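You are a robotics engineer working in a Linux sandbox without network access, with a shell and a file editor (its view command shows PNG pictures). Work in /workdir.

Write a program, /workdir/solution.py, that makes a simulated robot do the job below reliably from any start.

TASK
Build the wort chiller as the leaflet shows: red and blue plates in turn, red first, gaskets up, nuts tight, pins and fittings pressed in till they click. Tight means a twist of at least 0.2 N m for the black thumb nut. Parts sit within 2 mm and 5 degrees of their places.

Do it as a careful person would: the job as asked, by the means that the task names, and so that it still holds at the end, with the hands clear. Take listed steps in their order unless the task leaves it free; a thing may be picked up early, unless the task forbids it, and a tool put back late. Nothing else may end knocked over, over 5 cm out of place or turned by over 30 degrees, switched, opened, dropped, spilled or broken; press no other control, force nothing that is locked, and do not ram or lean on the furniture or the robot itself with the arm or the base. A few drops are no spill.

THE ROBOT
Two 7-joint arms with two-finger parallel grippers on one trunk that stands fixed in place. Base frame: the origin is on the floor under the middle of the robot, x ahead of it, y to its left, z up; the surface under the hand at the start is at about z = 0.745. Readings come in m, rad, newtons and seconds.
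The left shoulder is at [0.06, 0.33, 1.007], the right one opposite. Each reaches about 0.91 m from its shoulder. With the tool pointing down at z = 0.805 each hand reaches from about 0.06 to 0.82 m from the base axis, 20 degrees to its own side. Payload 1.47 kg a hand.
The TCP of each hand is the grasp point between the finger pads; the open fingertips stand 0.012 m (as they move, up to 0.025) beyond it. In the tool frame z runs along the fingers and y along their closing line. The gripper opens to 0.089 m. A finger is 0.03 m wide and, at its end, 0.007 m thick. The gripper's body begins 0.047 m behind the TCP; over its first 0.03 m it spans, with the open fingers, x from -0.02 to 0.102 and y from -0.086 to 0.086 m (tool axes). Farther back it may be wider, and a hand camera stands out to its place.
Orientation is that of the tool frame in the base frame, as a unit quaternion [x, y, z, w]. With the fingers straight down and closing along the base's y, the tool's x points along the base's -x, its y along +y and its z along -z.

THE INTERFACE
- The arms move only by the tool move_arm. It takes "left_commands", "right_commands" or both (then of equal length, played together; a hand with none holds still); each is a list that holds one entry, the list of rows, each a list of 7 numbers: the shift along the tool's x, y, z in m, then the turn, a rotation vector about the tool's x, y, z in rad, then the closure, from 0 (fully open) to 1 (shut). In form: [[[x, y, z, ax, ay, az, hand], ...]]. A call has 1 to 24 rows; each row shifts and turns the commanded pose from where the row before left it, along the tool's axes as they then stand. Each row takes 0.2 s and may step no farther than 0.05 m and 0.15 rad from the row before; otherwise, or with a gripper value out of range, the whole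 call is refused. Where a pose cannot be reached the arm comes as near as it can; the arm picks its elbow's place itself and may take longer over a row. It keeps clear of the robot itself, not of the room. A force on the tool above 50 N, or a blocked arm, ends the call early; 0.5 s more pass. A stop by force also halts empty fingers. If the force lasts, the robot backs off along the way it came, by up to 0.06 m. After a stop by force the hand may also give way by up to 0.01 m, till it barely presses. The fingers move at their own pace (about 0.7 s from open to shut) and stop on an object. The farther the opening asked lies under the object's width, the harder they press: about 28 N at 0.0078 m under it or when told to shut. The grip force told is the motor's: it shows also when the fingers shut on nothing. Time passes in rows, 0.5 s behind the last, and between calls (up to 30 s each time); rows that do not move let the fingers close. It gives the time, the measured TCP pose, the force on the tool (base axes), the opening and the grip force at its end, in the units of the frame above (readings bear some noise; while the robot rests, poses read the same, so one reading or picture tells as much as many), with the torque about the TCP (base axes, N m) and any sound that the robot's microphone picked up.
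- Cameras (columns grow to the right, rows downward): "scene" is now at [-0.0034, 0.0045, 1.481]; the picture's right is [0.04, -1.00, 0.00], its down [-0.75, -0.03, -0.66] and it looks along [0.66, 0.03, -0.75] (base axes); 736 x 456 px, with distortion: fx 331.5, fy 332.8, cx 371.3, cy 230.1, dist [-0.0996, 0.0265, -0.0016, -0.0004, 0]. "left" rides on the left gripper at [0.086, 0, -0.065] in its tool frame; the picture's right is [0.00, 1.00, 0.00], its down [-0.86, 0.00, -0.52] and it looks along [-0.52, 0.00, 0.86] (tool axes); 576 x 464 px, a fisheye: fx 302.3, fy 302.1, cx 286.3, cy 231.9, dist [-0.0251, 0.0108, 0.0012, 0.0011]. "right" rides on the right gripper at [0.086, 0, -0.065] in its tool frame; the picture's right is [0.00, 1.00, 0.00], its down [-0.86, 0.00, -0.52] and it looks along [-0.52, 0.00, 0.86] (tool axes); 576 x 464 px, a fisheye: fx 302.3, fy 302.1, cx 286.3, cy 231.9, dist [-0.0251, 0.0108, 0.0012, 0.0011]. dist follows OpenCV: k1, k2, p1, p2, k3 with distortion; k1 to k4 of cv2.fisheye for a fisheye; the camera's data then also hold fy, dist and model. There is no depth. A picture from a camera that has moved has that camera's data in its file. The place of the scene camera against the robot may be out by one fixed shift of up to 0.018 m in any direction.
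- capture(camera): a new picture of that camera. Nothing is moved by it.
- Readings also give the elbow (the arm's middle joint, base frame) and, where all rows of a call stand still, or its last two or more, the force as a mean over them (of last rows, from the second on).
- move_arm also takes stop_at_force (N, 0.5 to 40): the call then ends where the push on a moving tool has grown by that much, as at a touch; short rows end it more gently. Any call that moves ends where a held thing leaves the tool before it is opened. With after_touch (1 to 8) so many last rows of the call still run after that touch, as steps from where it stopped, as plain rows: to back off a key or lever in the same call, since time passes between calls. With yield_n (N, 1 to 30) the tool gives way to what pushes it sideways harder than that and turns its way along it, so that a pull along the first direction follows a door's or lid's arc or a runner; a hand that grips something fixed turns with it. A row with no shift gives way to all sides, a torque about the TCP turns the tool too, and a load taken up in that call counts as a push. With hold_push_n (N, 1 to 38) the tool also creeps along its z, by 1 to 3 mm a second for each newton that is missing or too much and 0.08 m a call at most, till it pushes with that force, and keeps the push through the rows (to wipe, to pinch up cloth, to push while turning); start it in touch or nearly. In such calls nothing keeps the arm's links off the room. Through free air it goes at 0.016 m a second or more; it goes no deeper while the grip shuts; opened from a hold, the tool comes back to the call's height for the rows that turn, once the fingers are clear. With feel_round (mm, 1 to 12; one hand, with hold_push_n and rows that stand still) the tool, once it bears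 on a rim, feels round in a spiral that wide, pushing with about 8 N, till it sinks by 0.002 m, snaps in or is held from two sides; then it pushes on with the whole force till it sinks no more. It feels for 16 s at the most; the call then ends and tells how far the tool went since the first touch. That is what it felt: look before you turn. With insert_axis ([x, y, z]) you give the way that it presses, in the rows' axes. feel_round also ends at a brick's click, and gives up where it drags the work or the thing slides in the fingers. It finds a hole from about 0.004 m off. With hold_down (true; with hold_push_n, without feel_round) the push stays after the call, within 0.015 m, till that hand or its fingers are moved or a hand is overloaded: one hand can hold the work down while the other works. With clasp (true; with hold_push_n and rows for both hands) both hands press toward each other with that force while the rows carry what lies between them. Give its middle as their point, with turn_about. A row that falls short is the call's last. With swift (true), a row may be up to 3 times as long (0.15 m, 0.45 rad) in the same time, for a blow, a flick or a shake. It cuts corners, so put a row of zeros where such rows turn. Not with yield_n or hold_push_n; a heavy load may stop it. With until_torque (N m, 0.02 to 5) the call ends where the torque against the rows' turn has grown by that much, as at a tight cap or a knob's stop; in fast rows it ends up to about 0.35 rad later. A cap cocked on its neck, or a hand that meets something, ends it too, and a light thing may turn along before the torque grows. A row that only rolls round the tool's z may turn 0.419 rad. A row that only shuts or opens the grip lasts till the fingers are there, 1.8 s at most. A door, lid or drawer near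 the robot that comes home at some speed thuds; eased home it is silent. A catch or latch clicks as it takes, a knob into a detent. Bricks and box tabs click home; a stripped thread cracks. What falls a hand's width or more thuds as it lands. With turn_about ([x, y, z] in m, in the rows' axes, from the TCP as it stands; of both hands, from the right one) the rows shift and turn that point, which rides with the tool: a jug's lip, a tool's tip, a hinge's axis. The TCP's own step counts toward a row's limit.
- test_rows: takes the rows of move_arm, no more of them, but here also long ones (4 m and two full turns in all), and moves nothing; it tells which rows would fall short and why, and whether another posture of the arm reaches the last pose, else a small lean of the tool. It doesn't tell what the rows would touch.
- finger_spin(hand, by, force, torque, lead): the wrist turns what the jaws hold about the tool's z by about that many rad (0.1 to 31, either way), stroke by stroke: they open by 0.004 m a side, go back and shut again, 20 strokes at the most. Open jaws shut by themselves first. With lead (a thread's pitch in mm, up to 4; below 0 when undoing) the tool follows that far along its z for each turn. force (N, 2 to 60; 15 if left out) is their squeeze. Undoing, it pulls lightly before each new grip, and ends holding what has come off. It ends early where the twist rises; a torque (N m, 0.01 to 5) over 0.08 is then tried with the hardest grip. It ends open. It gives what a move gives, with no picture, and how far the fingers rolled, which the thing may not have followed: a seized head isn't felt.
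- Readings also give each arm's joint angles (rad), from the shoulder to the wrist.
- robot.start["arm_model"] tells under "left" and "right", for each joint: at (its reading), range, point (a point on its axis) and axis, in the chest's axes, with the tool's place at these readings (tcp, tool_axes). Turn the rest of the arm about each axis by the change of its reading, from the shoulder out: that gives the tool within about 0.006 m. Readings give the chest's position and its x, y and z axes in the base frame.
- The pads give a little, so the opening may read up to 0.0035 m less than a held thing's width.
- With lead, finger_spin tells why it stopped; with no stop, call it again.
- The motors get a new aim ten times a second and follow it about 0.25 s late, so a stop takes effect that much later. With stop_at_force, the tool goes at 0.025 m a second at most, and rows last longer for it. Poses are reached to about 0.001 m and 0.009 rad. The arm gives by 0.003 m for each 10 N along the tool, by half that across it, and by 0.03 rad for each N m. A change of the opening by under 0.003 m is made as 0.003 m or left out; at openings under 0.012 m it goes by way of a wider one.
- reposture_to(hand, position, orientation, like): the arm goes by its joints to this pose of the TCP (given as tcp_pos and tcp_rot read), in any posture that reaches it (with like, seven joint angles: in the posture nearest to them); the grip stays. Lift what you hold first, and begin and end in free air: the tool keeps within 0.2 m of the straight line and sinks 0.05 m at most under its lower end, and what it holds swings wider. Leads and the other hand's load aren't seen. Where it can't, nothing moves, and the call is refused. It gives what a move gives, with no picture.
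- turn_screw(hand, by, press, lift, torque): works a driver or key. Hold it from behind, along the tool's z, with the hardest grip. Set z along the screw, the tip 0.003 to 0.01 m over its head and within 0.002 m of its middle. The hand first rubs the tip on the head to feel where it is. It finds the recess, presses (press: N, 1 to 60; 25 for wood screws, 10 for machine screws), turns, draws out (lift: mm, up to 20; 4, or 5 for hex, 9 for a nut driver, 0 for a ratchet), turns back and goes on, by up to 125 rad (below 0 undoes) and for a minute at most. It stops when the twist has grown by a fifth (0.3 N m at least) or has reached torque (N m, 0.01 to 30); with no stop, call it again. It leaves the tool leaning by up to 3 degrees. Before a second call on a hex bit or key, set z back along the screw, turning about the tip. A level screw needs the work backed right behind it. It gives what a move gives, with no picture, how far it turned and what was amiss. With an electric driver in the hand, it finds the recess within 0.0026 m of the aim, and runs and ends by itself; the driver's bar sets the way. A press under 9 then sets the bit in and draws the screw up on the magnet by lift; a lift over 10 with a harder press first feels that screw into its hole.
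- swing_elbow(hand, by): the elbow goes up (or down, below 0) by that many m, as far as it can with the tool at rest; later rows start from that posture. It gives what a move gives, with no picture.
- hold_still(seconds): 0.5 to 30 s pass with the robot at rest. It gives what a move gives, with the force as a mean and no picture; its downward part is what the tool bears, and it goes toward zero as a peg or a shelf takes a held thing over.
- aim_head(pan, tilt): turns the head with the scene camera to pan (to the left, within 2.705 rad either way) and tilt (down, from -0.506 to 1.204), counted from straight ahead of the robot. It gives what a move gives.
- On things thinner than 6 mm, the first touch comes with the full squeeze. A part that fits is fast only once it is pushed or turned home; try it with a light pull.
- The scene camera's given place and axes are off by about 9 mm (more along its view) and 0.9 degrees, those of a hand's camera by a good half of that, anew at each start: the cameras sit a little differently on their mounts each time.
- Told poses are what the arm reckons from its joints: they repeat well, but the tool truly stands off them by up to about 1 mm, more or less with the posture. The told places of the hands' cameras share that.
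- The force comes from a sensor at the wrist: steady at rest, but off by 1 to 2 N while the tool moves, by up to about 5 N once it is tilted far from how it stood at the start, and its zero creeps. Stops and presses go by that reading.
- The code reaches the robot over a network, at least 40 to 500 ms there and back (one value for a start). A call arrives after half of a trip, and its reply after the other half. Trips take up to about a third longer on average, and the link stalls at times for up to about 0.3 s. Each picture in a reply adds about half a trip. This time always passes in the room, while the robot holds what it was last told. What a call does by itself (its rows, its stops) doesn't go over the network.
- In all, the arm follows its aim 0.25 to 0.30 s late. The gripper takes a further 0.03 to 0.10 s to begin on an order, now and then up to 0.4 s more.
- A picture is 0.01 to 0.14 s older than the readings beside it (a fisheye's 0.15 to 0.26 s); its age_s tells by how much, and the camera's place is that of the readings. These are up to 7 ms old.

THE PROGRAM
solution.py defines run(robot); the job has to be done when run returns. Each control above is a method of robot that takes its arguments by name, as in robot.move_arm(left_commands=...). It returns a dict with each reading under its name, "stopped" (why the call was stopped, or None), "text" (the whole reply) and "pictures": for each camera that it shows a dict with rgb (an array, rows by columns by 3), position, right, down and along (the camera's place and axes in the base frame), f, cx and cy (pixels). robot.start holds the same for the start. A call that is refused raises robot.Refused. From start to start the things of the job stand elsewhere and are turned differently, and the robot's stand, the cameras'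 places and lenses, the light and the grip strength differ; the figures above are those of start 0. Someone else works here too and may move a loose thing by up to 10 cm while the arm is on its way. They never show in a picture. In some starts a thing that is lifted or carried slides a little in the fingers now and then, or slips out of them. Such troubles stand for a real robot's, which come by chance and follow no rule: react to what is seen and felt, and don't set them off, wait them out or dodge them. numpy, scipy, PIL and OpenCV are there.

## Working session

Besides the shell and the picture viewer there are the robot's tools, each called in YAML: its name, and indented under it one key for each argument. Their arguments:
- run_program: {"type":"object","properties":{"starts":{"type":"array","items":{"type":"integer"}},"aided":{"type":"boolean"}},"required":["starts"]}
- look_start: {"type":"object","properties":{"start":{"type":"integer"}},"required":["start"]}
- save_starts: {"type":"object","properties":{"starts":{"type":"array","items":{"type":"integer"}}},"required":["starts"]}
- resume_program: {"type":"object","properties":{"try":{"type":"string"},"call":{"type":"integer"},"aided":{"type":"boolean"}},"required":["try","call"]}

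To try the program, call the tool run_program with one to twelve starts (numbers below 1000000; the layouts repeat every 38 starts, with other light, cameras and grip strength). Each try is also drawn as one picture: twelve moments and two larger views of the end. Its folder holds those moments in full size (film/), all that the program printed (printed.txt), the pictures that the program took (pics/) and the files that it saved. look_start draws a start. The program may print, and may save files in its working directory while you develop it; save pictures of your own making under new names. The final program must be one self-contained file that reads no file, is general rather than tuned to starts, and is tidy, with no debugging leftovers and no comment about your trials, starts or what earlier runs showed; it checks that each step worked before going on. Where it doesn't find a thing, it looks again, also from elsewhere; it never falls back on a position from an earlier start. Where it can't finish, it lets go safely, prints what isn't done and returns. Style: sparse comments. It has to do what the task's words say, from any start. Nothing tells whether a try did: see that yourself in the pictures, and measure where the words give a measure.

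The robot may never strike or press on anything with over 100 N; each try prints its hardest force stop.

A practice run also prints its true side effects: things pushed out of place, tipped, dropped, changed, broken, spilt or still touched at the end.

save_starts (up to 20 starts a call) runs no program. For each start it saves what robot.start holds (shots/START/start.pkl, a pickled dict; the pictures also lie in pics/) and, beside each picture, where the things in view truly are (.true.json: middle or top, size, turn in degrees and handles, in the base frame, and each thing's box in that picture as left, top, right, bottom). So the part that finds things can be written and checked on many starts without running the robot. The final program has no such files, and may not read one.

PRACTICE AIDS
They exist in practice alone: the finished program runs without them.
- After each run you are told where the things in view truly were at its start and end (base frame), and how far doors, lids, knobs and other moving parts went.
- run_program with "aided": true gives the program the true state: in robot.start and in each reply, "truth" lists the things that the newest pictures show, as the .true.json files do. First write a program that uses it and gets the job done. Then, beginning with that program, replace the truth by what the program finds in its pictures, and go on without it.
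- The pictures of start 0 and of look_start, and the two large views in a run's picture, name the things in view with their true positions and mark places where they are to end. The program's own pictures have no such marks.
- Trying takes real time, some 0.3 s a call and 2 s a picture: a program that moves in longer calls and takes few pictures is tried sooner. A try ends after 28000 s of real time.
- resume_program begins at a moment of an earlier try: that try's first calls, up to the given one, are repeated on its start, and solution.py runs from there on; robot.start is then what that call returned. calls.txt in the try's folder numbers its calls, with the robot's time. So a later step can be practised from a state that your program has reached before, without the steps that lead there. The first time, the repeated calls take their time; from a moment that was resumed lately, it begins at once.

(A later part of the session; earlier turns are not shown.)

```bash
cd /workdir/dev; cat p3_vision.py
```

```text
# ---------------------------------------------------------------- pictures and edge fits

TINTS = {RED: (0.8, -1.4, 0.6), BLUE: (-0.9, 0., 0.9), BRASS: (0.25, 0.65, -1.3), WOOD: (0.9, 0., -0.9),
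         BLACK: (-0.33, -0.34, -0.33)}
NOMINAL_MOUNT = Pose((0.0863, 0, -0.0648), exp_rot([0, -0.5439, 0]) @ exp_rot(UP * PI / 2))


def sample(image, uv):
    flat_uv = uv.reshape(-1, 2).astype(np.float32)
    grid = np.pad(flat_uv, ((0, 512 - len(flat_uv) % 512), (0, 0))).reshape(-1, 512, 2)
    values = cv2.remap(image, grid, None, cv2.INTER_LINEAR, borderMode=cv2.BORDER_REPLICATE)
    return values.reshape(-1, *image.shape[2:])[:len(flat_uv)].reshape(*uv.shape[:-1], *image.shape[2:])


def told_pose(data):
    u, _, vt = np.linalg.svd(np.array([data['right'], data['down'], data['along']]).T)
    return Pose(data['position'], u @ vt)


class View:
    """A picture with its camera, which sits at mount on tool (the scene camera: on the base frame)."""

    def __init__(self, data, tool=None, mount=None, gap=None):
        self.data, self.tool, self.mount, self.gap = data, tool or Pose(), mount or told_pose(data), gap
        self.focal = np.array([data['f'], data.get('fy', data['f'])])
        self.middle = np.array([data['cx'], data['cy']])
        self.dist, self.fisheye = np.array(data['dist'], float), data['model'] == 'fisheye'
        rgb = np.asarray(data['rgb'], np.float32)
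        self.size = np.array(rgb.shape[1::-1])
        pixels = rgb[::4, ::4].reshape(-1, 3)
        top, low = pixels.max(1), pixels.min(1)
        pale = pixels[(low > 0.6 * top) & (top < 250) & (top >= min(np.percentile(top, 55), 150))]
        white = np.median(pale, axis=0) if len(pale) > 50 else np.ones(3)
        self.rgb = cv2.GaussianBlur(rgb * (white.mean() / white).astype(np.float32), (0, 0), 0.6)
        self.bright = np.percentile(pixels.mean(1), 85)

    @property
    def pose(self):
        return self.tool @ self.mount

    def pixels(self, q):
        """Pixels of points given in the camera's frame."""
        d = self.dist
        if self.fisheye:
            r = norm(q[..., :2]) + 1e-12
            t = np.arctan2(r, q[..., 2])
            t2 = t * t
            xy = q[..., :2] * (t * (1 + t2 * (d[0] + t2 * (d[1] + t2 * (d[2] + t2 * d[3])))) / r)[..., None]
        else:
            z = np.maximum(q[..., 2], 1e-3)
            a, b = q[..., 0] / z, q[..., 1] / z
            r2 = np.minimum(a * a + b * b, 3)
            k = 1 + r2 * (d[0] + r2 * (d[1] + r2 * d[4]))
            xy = np.stack([a * k + 2 * d[2] * a * b + d[3] * (r2 + 2 * a * a),
                           b * k + d[2] * (r2 + 2 * b * b) + 2 * d[3] * a * b], -1)
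        return xy * self.focal + self.middle

    def project(self, points):
        return self.pixels(self.pose.inv()(points))

    def inside(self, uv, border=6):
        ok = ((uv > border) & (uv < self.size - 1 - border)).all(-1)
        return ok & (norm(uv - self.middle) < 1.03 * self.focal[0] - border) if self.fisheye else ok

    def shows(self, points, others=(), border=15):
        """Which of the points are in the picture and not hidden."""
        rays = np.atleast_2d(points) - self.pose.p
        depth = cast(self.pose.p, unit(rays), self.hand() + list(others))[0]
        return self.inside(self.project(np.atleast_2d(points)), border) & (depth > norm(rays))

    def hand(self):
        return [Part('hand', self.tool, hand_shape(self.gap))] if self.gap is not None else []

    def overhead(self, points, masked=()):
        """Colours at a grid of points, and which of them the picture shows past the hand and the masked parts."""
        free = np.ones(self.rgb.shape[:2], np.float32)
        for part in self.hand() + list(masked):
            for solid in part.shape:
                outline = self.project(part.pose(solid.edges(part.pose.inv()(self.pose.p), 8 * MM)[0]))
                cv2.fillConvexPoly(free, cv2.convexHull(outline.astype(np.int32)), 0)
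        uv = self.project(points)
        shown = self.inside(uv) * sample(cv2.erode(free, np.ones((5, 5))), uv)
        return sample(self.rgb, uv), cv2.erode(shown, np.ones((3, 3)))


class Trace:
    """Points on a part's outline that a view should show, each with the contrast to expect."""

    def __init__(self, view, part, others, spacing=3.5):
        self.view, self.part = view, part
        eye = view.pose.p
        step = max(spacing * norm(part.pose.p - eye) / view.focal[0], 0.8 * MM)
        pieces = [s.edges(part.pose.inv()(eye), step) for s in part.shape if s.traced]
        local, tangent = (np.vstack(x) for x in zip(*pieces))
        own = np.concatenate([[s.material] * len(x[0]) for s, x in zip([s for s in part.shape if s.traced], pieces)])
        points, tangent = part.pose(local), tangent @ part.pose.R.T
        across = np.cross(tangent, unit(points - eye))
        keep = view.inside(view.project(points)) & (norm(across) > 0.25)
        local, own, points, tangent, across = local[keep], own[keep], points[keep], tangent[keep], unit(across[keep])
        scene = [part] + [o for o in others if o is not part] + (view.hand() if part.kind != 'fingers' else [])
        (da, ma), (db, mb) = (cast(eye, unit(points + s * across - eye), scene) for s in (0.1 * MM, -0.1 * MM))
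        reach = norm(points - eye)
        keep = (np.minimum(da, db) > reach - 4 * MM) & (ma != HAND) & (mb != HAND) & ((ma == own) | (mb == own))
        with np.errstate(invalid='ignore'):
            keep &= (ma != mb) | ((own == STEEL) & (np.abs(da - db) > 4 * MM))
        self.local, points, own, ma, mb = local[keep], points[keep], own[keep], ma[keep], mb[keep]
        uv = view.project(points)
        along = unit(view.project(points + 1e-4 * tangent[keep]) - uv)
        self.normal = along[:, ::-1] * [1, -1]
        self.normal *= np.sign(((view.project(points + 1e-4 * across[keep]) - uv) * self.normal).sum(1))[:, None]
        self.normal *= np.where(ma == own, 1, -1)[:, None]
        self.tint = np.array([TINTS.get(m, (0, 0, 0)) for m in own], float).reshape(-1, 3)
        other = np.where(ma == own, mb, ma)
        self.tint[(own == HOLE) & (other == BLACK)] = TINTS[BLACK]
        for colour in (RED, BLUE):
            self.tint[np.isin(own, (STEEL, CHROME)) & (other == colour)] = -np.array(TINTS[colour])
        self.material = own

    def __len__(self):
        return len(self.local)

    def contrast(self, inner, outer):
        """How well colours on the two sides of the points agree with the edge expected there."""
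        d = inner - outer
        tinted = (d * self.tint).sum(-1)
        return np.where(self.tint.any(1), tinted, 0.58 * norm(d)) / (0.5 * (inner + outer).mean(-1) + 20)

    def measure(self, reach):
        """Finds the edge within reach (px) of each point; gives its pixel and a weight."""
        uv = self.view.project(self.part.pose(self.local))
        s = np.arange(-reach - 1.5, reach + 1.6, 0.5)
        grid = uv + s[:, None, None] * self.normal
        along = self.normal[:, ::-1] * [1, -1]
        colour = sum(sample(self.view.rgb, grid + k * along) for k in (-1, 0, 1)) / 3
        score = self.contrast(colour[4:], colour[:-4])
        slope = score * (0.5 * (colour[4:] + colour[:-4]).mean(-1) + 20)
        s = s[2:-2]
        peak = (slope[1:-1] >= slope[2:]) & (slope[1:-1] > slope[:-2])
        rank = np.where(peak, np.sqrt(np.maximum(score[1:-1], 0)), 0) * np.exp(-(s[1:-1, None] / reach) ** 2)
        i, n = rank.argmax(0) + 1, np.arange(len(self))
        a, b, c = slope[i - 1, n], slope[i, n], slope[i + 1, n]
        offset = s[i] + 0.25 * np.clip((a - c) / np.minimum(a - 2 * b + c, -1e-6), -1, 1)
        self.found = uv + offset[:, None] * self.normal
        self.weight = np.where(rank.max(0) > 0, np.clip((score[i, n] - 0.025) / 0.1, 0, 1), 0)

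    def residual(self):
        """Distances to the found edges (px), and how they change as the points move in the base frame."""
        camera = self.view.pose
        q = camera.inv()(self.part.pose(self.local))
        r = ((self.view.pixels(q + 1e-6 * np.eye(4, 3, -1)[:, None]) - self.found) * self.normal).sum(-1)
        return r[0], (r[1:] - r[0]).T / 1e-6 @ camera.R.T

    def agreement(self):
        self.measure(2.5)
        return (self.weight > 0.25) & (np.abs(self.residual()[0]) < 1.2)


class Freedom:
    """Six unknowns with a prior (mm, degrees) that move the named poses about a frame."""

    def __init__(self, frame, sigma, targets):
        self.frame, self.x = frame, np.zeros(6)
        self.sigma = np.maximum(np.r_[np.array(sigma[:3]) * MM, np.radians(sigma[3:])], 1e-7)
        self.targets = [(thing, name, getattr(thing, name)) for thing, name in targets]

    def apply(self):
        change = self.frame @ Pose(self.x[:3], exp_rot(self.x[3:])) @ self.frame.inv()
        for thing, name, first in self.targets:
            setattr(thing, name, change @ first)

    def jacobian(self, trace, gradient):
        for thing, name, _ in self.targets:
            if thing is trace.part or thing is trace.view and (name == 'mount' or trace.part.kind != 'fingers'):
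                frame = trace.view.tool @ self.frame if name == 'mount' else self.frame
                g = gradient @ frame.R * (1 if name == 'pose' else -1)
                return np.c_[g, np.cross(frame.inv()(trace.part.pose(trace.local)) - self.x[:3], g)]
        return None


def refine(pairs, others, freedoms, reaches=(4, 2.5, 2.5)):
    """Moves the freedoms till the outlines of the (view, part) pairs lie on the pictures' edges."""
    sigma = np.concatenate([f.sigma for f in freedoms])
    traces = []
    for reach in reaches:
        traces = [t for t in (Trace(view, part, others) for view, part in pairs) if len(t) > 5]
        for t in traces:
            t.measure(reach)
        for _ in range(3):
            x = np.concatenate([f.x for f in freedoms])
            H, g = np.diag(sigma ** -2), x / sigma ** 2
            for t in traces:
                r, gradient = t.residual()
                blocks = [(k, f.jacobian(t, gradient)) for k, f in enumerate(freedoms)]
                index = np.concatenate([6 * k + np.arange(6) for k, J in blocks if J is not None])
                J = np.hstack([J for _, J in blocks if J is not None])
                w = 0.5 * t.weight / (1 + (r / (0.25 * reach)) ** 2)
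                H[np.ix_(index, index)] += J.T @ (J * w[:, None])
                g[index] += J.T @ (w * r)
            for f, d in zip(freedoms, np.linalg.solve(H, g).reshape(-1, 6)):
                f.x = f.x - d
                f.apply()
    return traces


def quality(traces):
    """The share of outline points that lie on an edge."""
    good = np.concatenate([t.agreement() for t in traces] + [[]])
    return good.mean() if len(good) > 12 else 0.


def fit(views, parts, others, sigma, reaches=(7, 4, 2.5), frame=None):
    """Moves the parts as one body onto the pictures; gives the share of their outline that agrees."""
    freedom = Freedom(frame or parts[0].pose, sigma, [(p, 'pose') for p in parts])
    return quality(refine([(v, p) for v in views for p in parts], others, [freedom], reaches))


def mount_by_fingers(views):
    """A first guess of where a hand camera sits on its tool."""
    fingers = [(v, Part('fingers', v.tool, finger_shape(v.gap))) for v in views]
    best = (-1, NOMINAL_MOUNT)
    for shift in sorted(product((0, 7, -7), repeat=3), key=np.linalg.norm):
        first = NOMINAL_MOUNT.shifted(np.array(shift) * MM)
        for view in views:
            view.mount = first
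        freedom = Freedom(first, [5, 5, 5, .2, .2, .2], [(v, 'mount') for v in views])
        best = max(best, (quality(refine(fingers, [], [freedom], (20, 10, 5, 3))), views[0].mount), key=lambda b: b[0])
        if best[0] > 0.7:
            break
    for view in views:
        view.mount = best[1]


def mount_by_plates(views, plates):
    """Where the camera sits, from the fingers and from plates seen from several sides."""
    fingers = [(v, Part('fingers', v.tool, finger_shape(v.gap))) for v in views]
    freedoms = [Freedom(views[0].mount, [5, 5, 5, .5, .5, .5], [(v, 'mount') for v in views])]
    freedoms += [Freedom(p.pose, [15, 15, 1, .1, .1, 5], [(p, 'pose')]) for p in plates]
    freedoms += [Freedom(v.tool, [.3, .3, .3, .08, .08, .08], [(v, 'tool')]) for v in views]
    for reach in (8, 5, 3, 2.5):
        for view, part in fingers:
            part.pose = view.tool
        traces = refine(fingers + list(product(views, plates)), plates, freedoms, [reach])
    return quality([t for t in traces if t.part in plates])
```

```bash
cd /workdir/dev; cat p3b_search.py p3c_hunt.py p4_motion.py p5_bench.py
```

```text
# ---------------------------------------------------------------- searching for things

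OUTLINE = -1
# kind: height of its foot over the table, height of the face looked at (mm), turns to try (degrees), cues
LOOKS = {
    'table': (0, 0, np.arange(0, 180, 2.5), [OUTLINE, WHITE]),
    'base': (0, 24, range(0, 180, 4), [OUTLINE, HOLE]), 'cover': (0, 8, range(0, 180, 4), [OUTLINE, RED, BLUE]),
    'red plate': (15, 4, range(0, 180, 4), [RED]), 'blue plate': (15, 4, range(0, 180, 4), [BLUE]),
    'holder': (0, 24, range(0, 180, 4), [WOOD]), 'nut': (0, 13, [0], [BLACK]),
    'red fitting': (0, 13, [0], [RED]), 'blue fitting': (0, 13, [0], [BLUE]),
}


def edge_field(image, scale):
    """Edge strength along the doubled angle of the gradient, so that light and dark sides count alike."""
    gx, gy = (cv2.Sobel(image, cv2.CV_32F, *d) / scale for d in ((1, 0), (0, 1)))
    size = np.hypot(gx, gy) + 1e-6
    return np.dstack([gx * gx - gy * gy, 2 * gx * gy]) * (np.minimum(size, 1) / size ** 2)[..., None]


def cue_map(colours, cue, bright):
    r, g, b = np.moveaxis(colours / (colours.mean(-1, keepdims=True) + 25), -1, 0)
    grey = colours.mean(-1)
    if cue == OUTLINE:
        return edge_field(grey, 0.8 * (cv2.blur(grey, (3, 3)) + 20))
    if cue == HOLE:
        value = (1 - grey / (cv2.blur(grey, (11, 11)) + 5) - 0.1) / 0.3
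    elif cue == STEEL:
        value = (cv2.morphologyEx(grey, cv2.MORPH_GRADIENT, np.ones((3, 3))) / (grey + 20) - 0.1) / 0.15 - 4 * np.abs(r - b)
    elif cue == WHITE:
        value = (colours.max(-1) / bright - 0.55) / 0.3
    elif cue == BLACK:
        light = colours.max(-1)
        value = (0.8 - light / (cv2.morphologyEx(light, cv2.MORPH_CLOSE, np.ones((19, 19))) + 1)) / 0.25 - 4 * np.abs(r - b)
    else:
        value = {RED: r - g - 1.3 * np.maximum(g - b, 0) - 0.06, BLUE: np.minimum(b - g, 0.6 * (b - r)) - 0.14,
                 WOOD: np.minimum(g - b, 2 * (g - b) - 0.7 * (r - g)) - 0.1, BRASS: g - b - np.abs(r - g) - 0.1}[cue] / 0.15
    return np.clip(value, 0, 1)[..., None]


def grid(half, cell):
    x, y = np.meshgrid(*(np.arange(-int(h / cell), int(h / cell) + 1) * cell for h in half))
    return np.stack([x, y, 0 * x], -1)


@cache
def templates(kind, cell):
    """What the cues of a thing look like from above, at each of its turns."""
    _, _, turns, cues = LOOKS[kind]
    part = Part(kind, Pose())
    points = grid([part.radius + 0.008 if len(turns) > 1 else 0.02] * 2, cell / 2)
    eye = UP * 100
    top = cast(eye, unit(points.reshape(-1, 3) - eye), [part])[1].reshape(points.shape[:2])
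    middle, size = len(top) // 2, len(top) // 4
    result = []
    for yaw in np.radians(turns):
        c, s = 2 * np.cos(yaw), 2 * np.sin(yaw)
        turn = np.array([[c, s, middle - size * (c + s)], [-s, c, middle - size * (c - s)]])
        draw = lambda mask: cv2.warpAffine(cv2.GaussianBlur(mask.astype(np.float32), (0, 0), 1), turn,
                                           (2 * size + 1,) * 2, flags=cv2.WARP_INVERSE_MAP | cv2.INTER_LINEAR)
        layers = []
        for cue in cues:
            if cue == OUTLINE:
                layer = edge_field(draw(top != NONE), 4)
                layers.append(layer / norm(layer).sum())
            else:
                own, near = draw(top == cue), draw(cv2.dilate(np.uint8(top == cue), np.ones((13, 13))))
                layers.append((own / own.sum() - (near - own) / (near - own).sum())[..., None])
        result.append((yaw, np.dstack(layers) / len(cues)))
    return result


def nearest(views, part, count=3):
    centre = part.pose((0, 0, 0.01))
    return sorted((v for v in views if v.shows(centre)[0]), key=lambda v: norm(v.pose.p - centre))[:count]


def candidates(views, kind, region, half, count, cell=2 * MM):
    """The best matches of a thing in a region of the table, each as (score, part)."""
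    foot, face, _, cues = LOOKS[kind]
    level = TABLE_Z + foot * MM
    points = Pose((*region.p[:2], level + face * MM), region.R)(grid(half, cell))
    total, weight = 0, 1e-3
    for view in views:
        colours, shown = view.overhead(points)
        trust = (shown * np.minimum(0.3 / norm(points - view.pose.p), 2) ** 3)[..., None]
        total = total + trust * np.dstack([cue_map(colours, cue, view.bright) for cue in cues])
        weight = weight + trust
    layers = np.float32(total / weight)
    options = templates(kind, cell)
    scores = np.array([sum(cv2.filter2D(layers[..., k], -1, t[..., k], borderType=cv2.BORDER_CONSTANT)
                           for k in range(t.shape[2])) for _, t in options])
    best, found = scores.max(0), []
    for _ in range(count):
        i = np.unravel_index(best.argmax(), best.shape)
        yaw = region.yaw + options[scores[:, i[0], i[1]].argmax()][0]
        found.append((best[i], Part(kind, flat(*points[i][:2], level, yaw))))
        best[norm(points - points[i]) < min(0.05, 1.2 * found[-1][1].radius)] = -1
    return found
# ---------------------------------------------------------------- searching for a part that may lie any way

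# the tilts (degrees) at which the small parts come to rest
BODIES = {'nut': (0, 48, 90, 180), 'fitting': (0, 90), 'thermometer': (0, 30, 58, 90, 180)}
CELL = 2.5 * MM


def family(kind):
    return kind.split()[-1]


def telltales(kind):
    """The cues that give a part away, each with points of the part that bear it."""
    shape = SHAPES[kind]
    if family(kind) in BODIES:
        return {shape[0].material: shape[0].centre[None]}
    marks = {}
    for solid in [s for s in shape if s.material in (RED, BLUE, BRASS)]:
        along = np.diag(solid.half)[solid.half.argmax()] * (0.6 if solid.round else 1)
        marks.setdefault(solid.material, []).extend(np.linspace(-along, along, int(norm(along) / 0.008) + 3) + solid.centre)
    return {cue: np.array(points) for cue, points in marks.items()}


def evidence(views, cue, points, known):
    """How strongly the pictures show a cue at a block of points, where the known things don't account for it."""
    masked = [Part(p.kind, p.pose, shape) for p in known if (shape := [s for s in p.shape if cue in (s.material, STEEL)])]
    total, count = 0, 0
    for view in views:
        colours, shown = view.overhead(points.reshape(-1, *points.shape[2:]), masked)
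        total, count = total + shown * cue_map(colours, cue, view.bright)[..., 0], count + shown
    return (total / np.maximum(count, 2)).reshape(points.shape[:3])


def tilted(rng, count, spread):
    turns = Rotation.from_rotvec(rng.normal(size=(count, 3)) * np.reshape(spread, (-1, 1)) * [1, 1, 0])
    return (turns * Rotation.from_rotvec(np.outer(rng.uniform(-PI, PI, count), UP))).as_matrix()


def hunt(views, kind, around, known, table, count=4):
    """The poses near a place that fit a part's cues best, by random climbing; each as (score, pose)."""
    marks, rng = telltales(kind), np.random.default_rng(0)
    half = min(0.11 + Part(kind, Pose()).radius, 0.19)
    points = grid((half, half), CELL) + [*around[:2], TABLE_Z] + np.arange(56)[:, None, None, None] * CELL * UP
    on_table = table.distance(points[0].reshape(-1, 3)).reshape(points.shape[1:3]) < (0.002 if kind in ROUND else 0.07)
    sharp = {cue: evidence(views, cue, points, known) * on_table for cue in marks}
    blur = 4 if kind == 'thermometer' else 2 if family(kind) in BODIES else 1.5
    soft = {cue: gaussian_filter(v, blur) for cue, v in sharp.items()}

    def score(p, R, volumes):
        values = []
        for cue, local in marks.items():
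            index = (local @ R.swapaxes(-1, -2) + p[..., None, :] - points[0, 0, 0]) / CELL
            values.append(map_coordinates(volumes[cue], np.moveaxis(index, -1, 0)[::-1], order=1).mean(-1))
        return np.mean(values, axis=0)

    cue, local = next(iter(marks.items()))
    odds, n = soft[cue].ravel().astype(float) ** 3 + 1e-12, 40000
    R = tilted(rng, n, rng.choice([0, 1, 2] if kind == 'pin' else [0, 0.15, 0.4], n))
    p = points.reshape(-1, 3)[rng.choice(len(odds), n, p=odds / odds.sum())] - (R @ rng.choice(local, n)[..., None])[..., 0]
    best = np.argsort(-score(p, R, soft))[:400 if len(local) > 1 else n // 2:1 if len(local) > 1 else 50]
    p, R = p[best], R[best]
    for step in range(12):
        size = 0.8 ** step * np.linspace(0, 1, 16)[:, None, None]
        ps = p + 6 * MM * size * rng.normal(size=(16, len(p), 3))
        Rs = Rotation.from_rotvec((0.15 * size * rng.normal(size=ps.shape)).reshape(-1, 3)).as_matrix().reshape(16, -1, 3, 3) @ R
        scores = score(ps, Rs, soft if step < 6 or len(local) == 1 else sharp)
        best = scores.argmax(0), np.arange(len(p))
        p, R, scores = ps[best], Rs[best], scores[best]
    middles, found = p + R @ local.mean(0), []
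    for _ in range(count):
        k = scores.argmax()
        if scores[k] > 0.12:
            found.append((scores[k], Pose(p[k], R[k])))
        scores[norm(middles - middles[k]) < 0.015] = 0
    return found


def rested(part, known, limit=1.):
    """The part, moved up or down till it stands on what is beneath it."""
    eye = part.middle + 8 * MM * UP
    drop = part.outline()[:, 2].min() - max(eye[2] - cast(eye, -UP[None], known)[0][0], TABLE_Z)
    part.pose = part.pose.raised(-drop * (abs(drop) < limit))
    return part


def lies(kind, pose, known):
    """The ways in which a part may lie about the rough pose that was found for it."""
    centre = SHAPES[kind][0].centre
    about = lambda R: Part(kind, Pose(pose(centre) - R @ centre, R))
    if kind == 'pin':
        yaw = np.arctan2(pose.R[1, 2], pose.R[0, 2]) + PI * (pose.R[2, 2] < 0)
        turns = [(yaw, tilt) for tilt in (0, PI / 2, min(pose.tilt, PI - pose.tilt))]
    elif family(kind) in BODIES:
        turns = [(yaw, tilt) for tilt in np.radians(BODIES[family(kind)])
                 for yaw in np.arange(0, 2 * PI, PI / 6 if np.sin(tilt) > 0.1 else 7)]
    else:
        return [about(pose.R @ exp_rot(turn)) for turn in np.vstack([0 * UP, 0.1 * np.eye(3), -0.1 * np.eye(3)])]
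    return [rested(about(exp_rot(UP * yaw) @ exp_rot([0, tilt, 0])), known) for yaw, tilt in turns]


def pin_down(views, starts, known):
    """The fit of a part, from several starts, that most of the pictures' edges speak for; as (support, quality, part)."""
    def weigh(part, lift, turn, reaches):
        on_end = part.kind in ROUND and abs(part.pose.R[2, 2]) > 0.999
        sigma = (4, 4, lift) + ((0, 0, 0) if on_end else (turn, turn, 8))
        good = fit(views, [part], known, sigma, reaches, flat(*part.middle))
        return (good - 0.4) * sum(len(Trace(view, part, known)) for view in views) * (1 if part.tilted else 1.1), good, part

    first, last = ((0.5, 1, (8, 4)), (0.5, 1.5)) if starts[0].kind in ROUND else ((4, 5, (12, 8, 4)), (1, 4))
    fits = sorted((weigh(part, *first) for part in starts), key=lambda f: -f[0])
    support, good, part = max((weigh(part, *last, (4, 2.5)) for _, _, part in fits[:4]), key=lambda f: f[0])
    if not part.tilted:
        part.pose = upright(part.pose)
        part.level = rested(part, known, 2 * MM).pose.p[2]
    part.stray = True
    return support, good, part
# ---------------------------------------------------------------- the arms

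STRETCH = 0.644  # shoulder to wrist, with the elbow still a little bent


class Trouble(Exception):
    """A step did not work out."""


class Hopeless(Trouble):
    """Trying again would not help."""


class Lost(Trouble):
    """A part has left the hand, or isn't where it was put."""

    def __init__(self, message, place):
        super().__init__(message)
        self.place = place


def between(a, b, t):
    return Pose(a.p + t * (b.p - a.p), a.R @ exp_rot(t * log_rot(a.R.T @ b.R)))


class Kinematics:
    def __init__(self, model, chest):
        self.at, self.range = np.array(model['at']), np.array(model['range'])
        self.points, self.axes = np.array(model['point']) + chest, unit(np.array(model['axis']))
        u, _, vt = np.linalg.svd(np.array(model['tool_axes']).T)
        self.tool = Pose(np.array(model['tcp']) + chest, u @ vt)

    def forward(self, q):
        """The tool's pose, and a point and the direction of each joint's axis."""
        R, t, points, axes = np.eye(3), np.zeros(3), np.zeros((7, 3)), np.zeros((7, 3))
        for i in range(7):
            points[i], axes[i] = R @ self.points[i] + t, R @ self.axes[i]
            R = R @ exp_rot(self.axes[i] * (q[i] - self.at[i]))
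            t = points[i] - R @ self.points[i]
        return Pose(R @ self.tool.p + t, R @ self.tool.R), points, axes

    def solve(self, goal, q, swing=0.):
        q = np.array(q, float)
        for _ in range(40):
            tool, points, axes = self.forward(q)
            error = np.r_[goal.p - tool.p, 0.3 * log_rot(goal.R @ tool.R.T), 0.1 * (swing - q[2])]
            J = np.vstack([np.cross(axes, tool.p - points).T, 0.3 * axes.T, 0.1 * np.eye(7)[2]])
            step = np.linalg.solve(J.T @ J + 1e-4 * np.eye(7), J.T @ error)
            q += step * min(1, 0.4 / np.abs(step).max())
            if np.abs(step).max() < 1e-3:
                break
        q[6] = wrap(q[6])
        inside = (q > self.range[:, 0] + 0.08).all() and (q < self.range[:, 1] - 0.08).all()
        return q if inside and norm(error[:6]) < 2e-3 and norm(points[5] - points[0]) < STRETCH else None

    def links(self, q):
        """The tool's pose, and points along the arm's middle line and in the bulge of its wrist."""
        tool, points, axes = self.forward(q)
        chain = np.vstack([points[[3, 5, 6]], tool((0, 0, -0.15))])
        bulge = points[5] + np.outer([0.04, -0.04], axes[5])
        return tool, np.vstack([np.linspace(a, b, 4) for a, b in zip(chain, chain[1:])] + [bulge])


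class Arm:
    def __init__(self, robot, side):
        self.robot, self.side, self.sign = robot, side, 1 if side == 'left' else -1
        self.kin = Kinematics(robot.start['arm_model'][side], np.array(robot.start['chest position']))
        self.shoulder = self.kin.points[0]
        self.closure, self.mount, self.clicked = 0., NOMINAL_MOUNT, False
        self.load, self.hold, self.first_hold, self.origin, self.seat = None, None, None, None, None
        self.width, self.last_view, self.mishaps = 0, None, []
        self.read(robot.start)

    def read(self, reply, aim=None):
        get = lambda name: np.array(reply[f'{self.side}_{name}'], float)
        self.pose = Pose(get('tcp_pos'), Rotation.from_quat(get('tcp_rot')).as_matrix())
        self.q, self.force, self.gap = get('joint angles'), get('contact_force'), float(get('finger_gap'))
        text, self.stopped = reply['text'], reply['stopped']
        self.clicked |= 'heard' in text and ('snap' in text or 'click' in text)
        self.aim = self.pose if aim is None or self.stopped or 'short' in text else aim
        if self.load:
            self.load.pose = self.pose @ self.hold
            if self.closure == 1 and (self.gap < self.width - 3 * MM or 'left the tool' in text):
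                lost, self.load = self.load, None
                raise Lost(f'the {lost.kind} slipped out of the hand', lost.middle)

    @property
    def inward(self):
        return unit((self.shoulder - self.pose.p) * [1, 1, 0])

    def bearing(self, point):
        return np.arctan2(*(point - self.shoulder)[1::-1])

    def posture(self, goal):
        if norm(goal((0, 0, -0.247)) - self.shoulder) > STRETCH + 0.08:
            return None
        bearing = self.bearing(goal.p)
        return self.kin.solve(goal, [self.sign * -bearing, 0.4, 0, 1.6, 0, 1.0, self.sign * wrap(heading(goal) - bearing)])

    def send(self, rows, **options):
        rows = [[float(v) for v in row] for row in rows]
        return self.robot.move_arm(**{f'{self.side}_commands': [rows]}, **options)

    def move(self, *goals, gap=None, step=0.04, **options):
        """Goes through the poses on straight lines; the fingers go to the gap on the way."""
        if gap is not None:
            self.closure = 1 - gap / FULL_GAP
        path = [self.aim]
        for goal in goals:
            last = path[-1]
            n = int(max(norm(goal.p - last.p) / step, norm(log_rot(last.R.T @ goal.R)) / 0.13)) + 1
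            path += [between(last, goal, (i + 1) / n) for i in range(n)]
        for i in range(0, len(path) - 1, 24):
            piece = path[i:i + 25]
            steps = [a.inv() @ b for a, b in zip(piece, piece[1:])]
            self.read(self.send([[*s.p, *log_rot(s.R), self.closure] for s in steps], **options), piece[-1])
            if self.stopped:
                break
        return not self.stopped

    def grip(self, gap):
        self.closure = 1 - gap / FULL_GAP
        self.read(self.send([[0, 0, 0, 0, 0, 0, self.closure]]), self.aim)

    def roll(self, by, gap, rise=0., **options):
        """Sets the fingers, then turns the tool about its own axis."""
        self.closure = 1 - gap / FULL_GAP
        n = int(abs(by) / 0.415) + 1
        rows = [[0] * 6] + [[*(rise * self.pose.R[2]), 0, 0, 0]] * bool(rise) + [[0, 0, 0, 0, 0, by / n]] * n + [[0] * 6]
        self.read(self.send([row + [self.closure] for row in rows], **options))

    def lower(self, depth, force, **options):
        return self.move(self.aim.raised(-depth), stop_at_force=force, **options)

    def press(self, limit, depth):
        """Pushes down step by step till it clicks; the steps lean against the arm's sideways give."""
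        floor = self.pose.p[2] - depth
        self.rest()
        zero = self.force * [1, 1, 0]
        for _ in range(14):
            if self.clicked or self.stopped or self.force[2] > limit or self.pose.p[2] < floor:
                break
            sideways = np.clip(0.2 * (self.force * [1, 1, 0] - zero), -1, 1) + self.inward * (self.force[2] > 2)
            goal = self.aim.shifted((sideways - 3.5 * UP) * MM)
            self.move(goal, goal, goal)
        force = self.force[2]
        self.move(between(self.aim, self.pose, 0.9))
        return force

    def settle(self, goal):
        """Goes to the goal, and once more if the tool has come to rest beside it."""
        self.move(goal)
        self.rest()
        error = (goal.p - self.pose.p) * [1, 1, 0]
        if norm(error) > 0.9 * MM:
            self.move(self.aim.shifted(0.6 * error))

    def jump(self, goal, q):
        self.read(self.robot.reposture_to(hand=self.side, position=goal.p.tolist(), like=q.tolist(),
                                          orientation=Rotation.from_matrix(goal.R).as_quat().tolist()), goal)

    def rest(self, seconds=0.5):
        self.read(self.robot.hold_still(seconds=seconds), self.aim)

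    def look(self):
        self.rest()
        self.last_view = self.view(self.robot.capture(camera=self.side))
        return self.last_view

    def preview(self, tool):
        view = copy(self.last_view)
        view.tool, view.mount, view.gap = tool, self.mount, self.gap
        return view

    def view(self, reply):
        data = reply['pictures'][self.side]
        return View(data, Pose(self.pose.p, told_pose(data).R @ NOMINAL_MOUNT.R.T), self.mount, self.gap)
# ---------------------------------------------------------------- the table and the ways over it

CRUISE = TABLE_Z + 0.11


class Bench:
    """What stands on the table, and how the arms get about over it."""

    def __init__(self, robot):
        self.robot, self.arms = robot, [Arm(robot, side) for side in ('left', 'right')]
        self.desk, self.active, self.seat, self.cruise = None, None, None, CRUISE
        self.loose, self.built, self.fixed = [], [], []

    @property
    def things(self):
        return self.loose + self.built + self.fixed

    @property
    def table(self):
        return self.desk.pose

    def room(self, points):
        """Distance from the walls at the table's left and back, and from the leaflet that leans there."""
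        x, y, z = self.table.inv()(points).T
        leaflet = np.maximum(0.9 * (0.065 + 0.45 * z - x), np.abs(y) - 0.25)
        return np.min([0.534 - y, 0.6 + y, 0.3 - x, leaflet], axis=0)

    def clearance(self, points, ignore=(), radius=0.):
        least = self.room(points).min()
        low = points[points[:, 2] < self.cruise + 0.02 + radius]
        for part in self.things + [self.desk]:
            near = low[norm(low - part.pose.p) < part.radius + 0.02 + radius]
            if len(near) and part not in ignore:
                least = min(least, part.distance(near).min())
        return least - radius

    def bulk(self, arm):
        points = hand_points(round(arm.gap / MM), 10 * MM)
        return np.vstack([points, arm.hold(skin(arm.load.shape, 10 * MM))]) if arm.load else points

    def aloft(self, arm, pose, rise=0.):
        lowest = pose(self.bulk(arm))[:, 2].min()
        inward = unit((arm.shoulder - pose.p) * [1, 1, 0])
        return pose.raised(max(self.cruise + rise - lowest, 0)).shifted(0.5 * rise * inward)

    def roomy(self, arm, goal):
        """Whether an arm reaches a pose, well clear of the walls."""
        q = arm.posture(goal)
        return q is not None and min(self.room(goal(self.bulk(arm))).min(), self.room(arm.kin.links(q)[1]).min() - 0.05) > 0.01

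    def swing_is_free(self, arm, first, last):
        bulk, gaps = self.bulk(arm), []
        for q in np.linspace(first, last, 16):
            tool, links = arm.kin.links(q)
            points = tool(bulk)
            gaps.append(min(self.room(points).min(), self.clearance(links, radius=0.055), self.clearance(points) + 0.008,
                            points[:, 2].min() - (self.cruise - 0.025)))
        return min(gaps) > min(0.015, gaps[0] - 0.003, gaps[-1] - 0.003)

    def swing(self, arm, goal):
        """Goes by the joints to a pose over the goal, on a way that has been checked."""
        for rise in (0, 0.025, 0.06, 0.11):
            start, end = self.aloft(arm, arm.aim, rise), self.aloft(arm, goal, rise)
            first, last = arm.kin.solve(start, arm.q, arm.q[2]), arm.posture(end)
            if first is not None and last is not None and self.swing_is_free(arm, first, last):
                if norm(start.p - arm.aim.p) > MM:
                    arm.move(self.aloft(arm, arm.aim), start)
                try:
                    arm.jump(end, last)
                    arm.mishaps += [end] * bool(arm.stopped)
                    return not arm.stopped
                except self.robot.Refused:
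                    continue
        return False

    def rise(self, arm):
        arm.aim = arm.pose
        arm.move(self.aloft(arm, arm.pose))

    def parking(self, arm):
        ahead = self.table.R[:, 0]
        return Pose(arm.shoulder + 0.33 * ahead, pointing(self.table.yaw))

    def park(self, arm):
        if not self.swing(arm, self.parking(arm)):
            raise Trouble(f'the {arm.side} arm has no free way back')

    def travel(self, arm, goal):
        if self.active not in (arm, None):
            self.park(self.active)
        self.active = arm
        if not self.swing(arm, goal):
            self.park(arm)
            if not self.swing(arm, goal):
                raise Trouble(f'the {arm.side} arm has no free way')
        if norm(goal.p - arm.aim.p) > MM and not arm.move(self.aloft(arm, goal), goal):
            raise Trouble(f'the {arm.side} hand met something on its way')

    def find_table(self, views):
        _, desk = candidates(views, 'table', flat(0.5, 0, 0), (0.9, 1.2), 1, cell=10 * MM)[0]
        refine([(v, desk) for v in views], [], [Freedom(desk.pose, (20, 20, 0, 0, 0, 3), [(desk, 'pose')])], (12, 8, 5))
        ahead = desk.pose.R[:, 0] @ desk.pose.p > 0
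        self.desk = Part('table', flat(*desk.pose.p[:2], TABLE_Z, desk.pose.yaw + (0 if ahead else PI)))

    def tour(self, turn=0.):
        """Pictures of each half of the table from several sides."""
        views = {arm: [] for arm in self.arms}
        for side, arms in ((-1, self.arms[::-1]), (1, self.arms)):
            for x, y, z, azimuth, gap in ((-.18, .03, .18, 0, FULL_GAP), (-.15, .2, .15, -90, FULL_GAP),
                                          (-.12, .33, .17, 0, FULL_GAP), (-.15, .31, .15, 80, .05),
                                          (-.15, .27, .16, 140, .025)):
                goal = self.table @ Pose((x, side * y, z), pointing(side * np.radians(azimuth) + turn))
                arm = next((a for a in arms if self.roomy(a, self.aloft(a, goal)) and not a.load), None)
                if arm:
                    self.travel(arm, self.aloft(arm, goal))
                    if abs(arm.gap - gap) > 3 * MM:
                        arm.grip(gap)
                    views[arm].append(arm.look())
        return views
```

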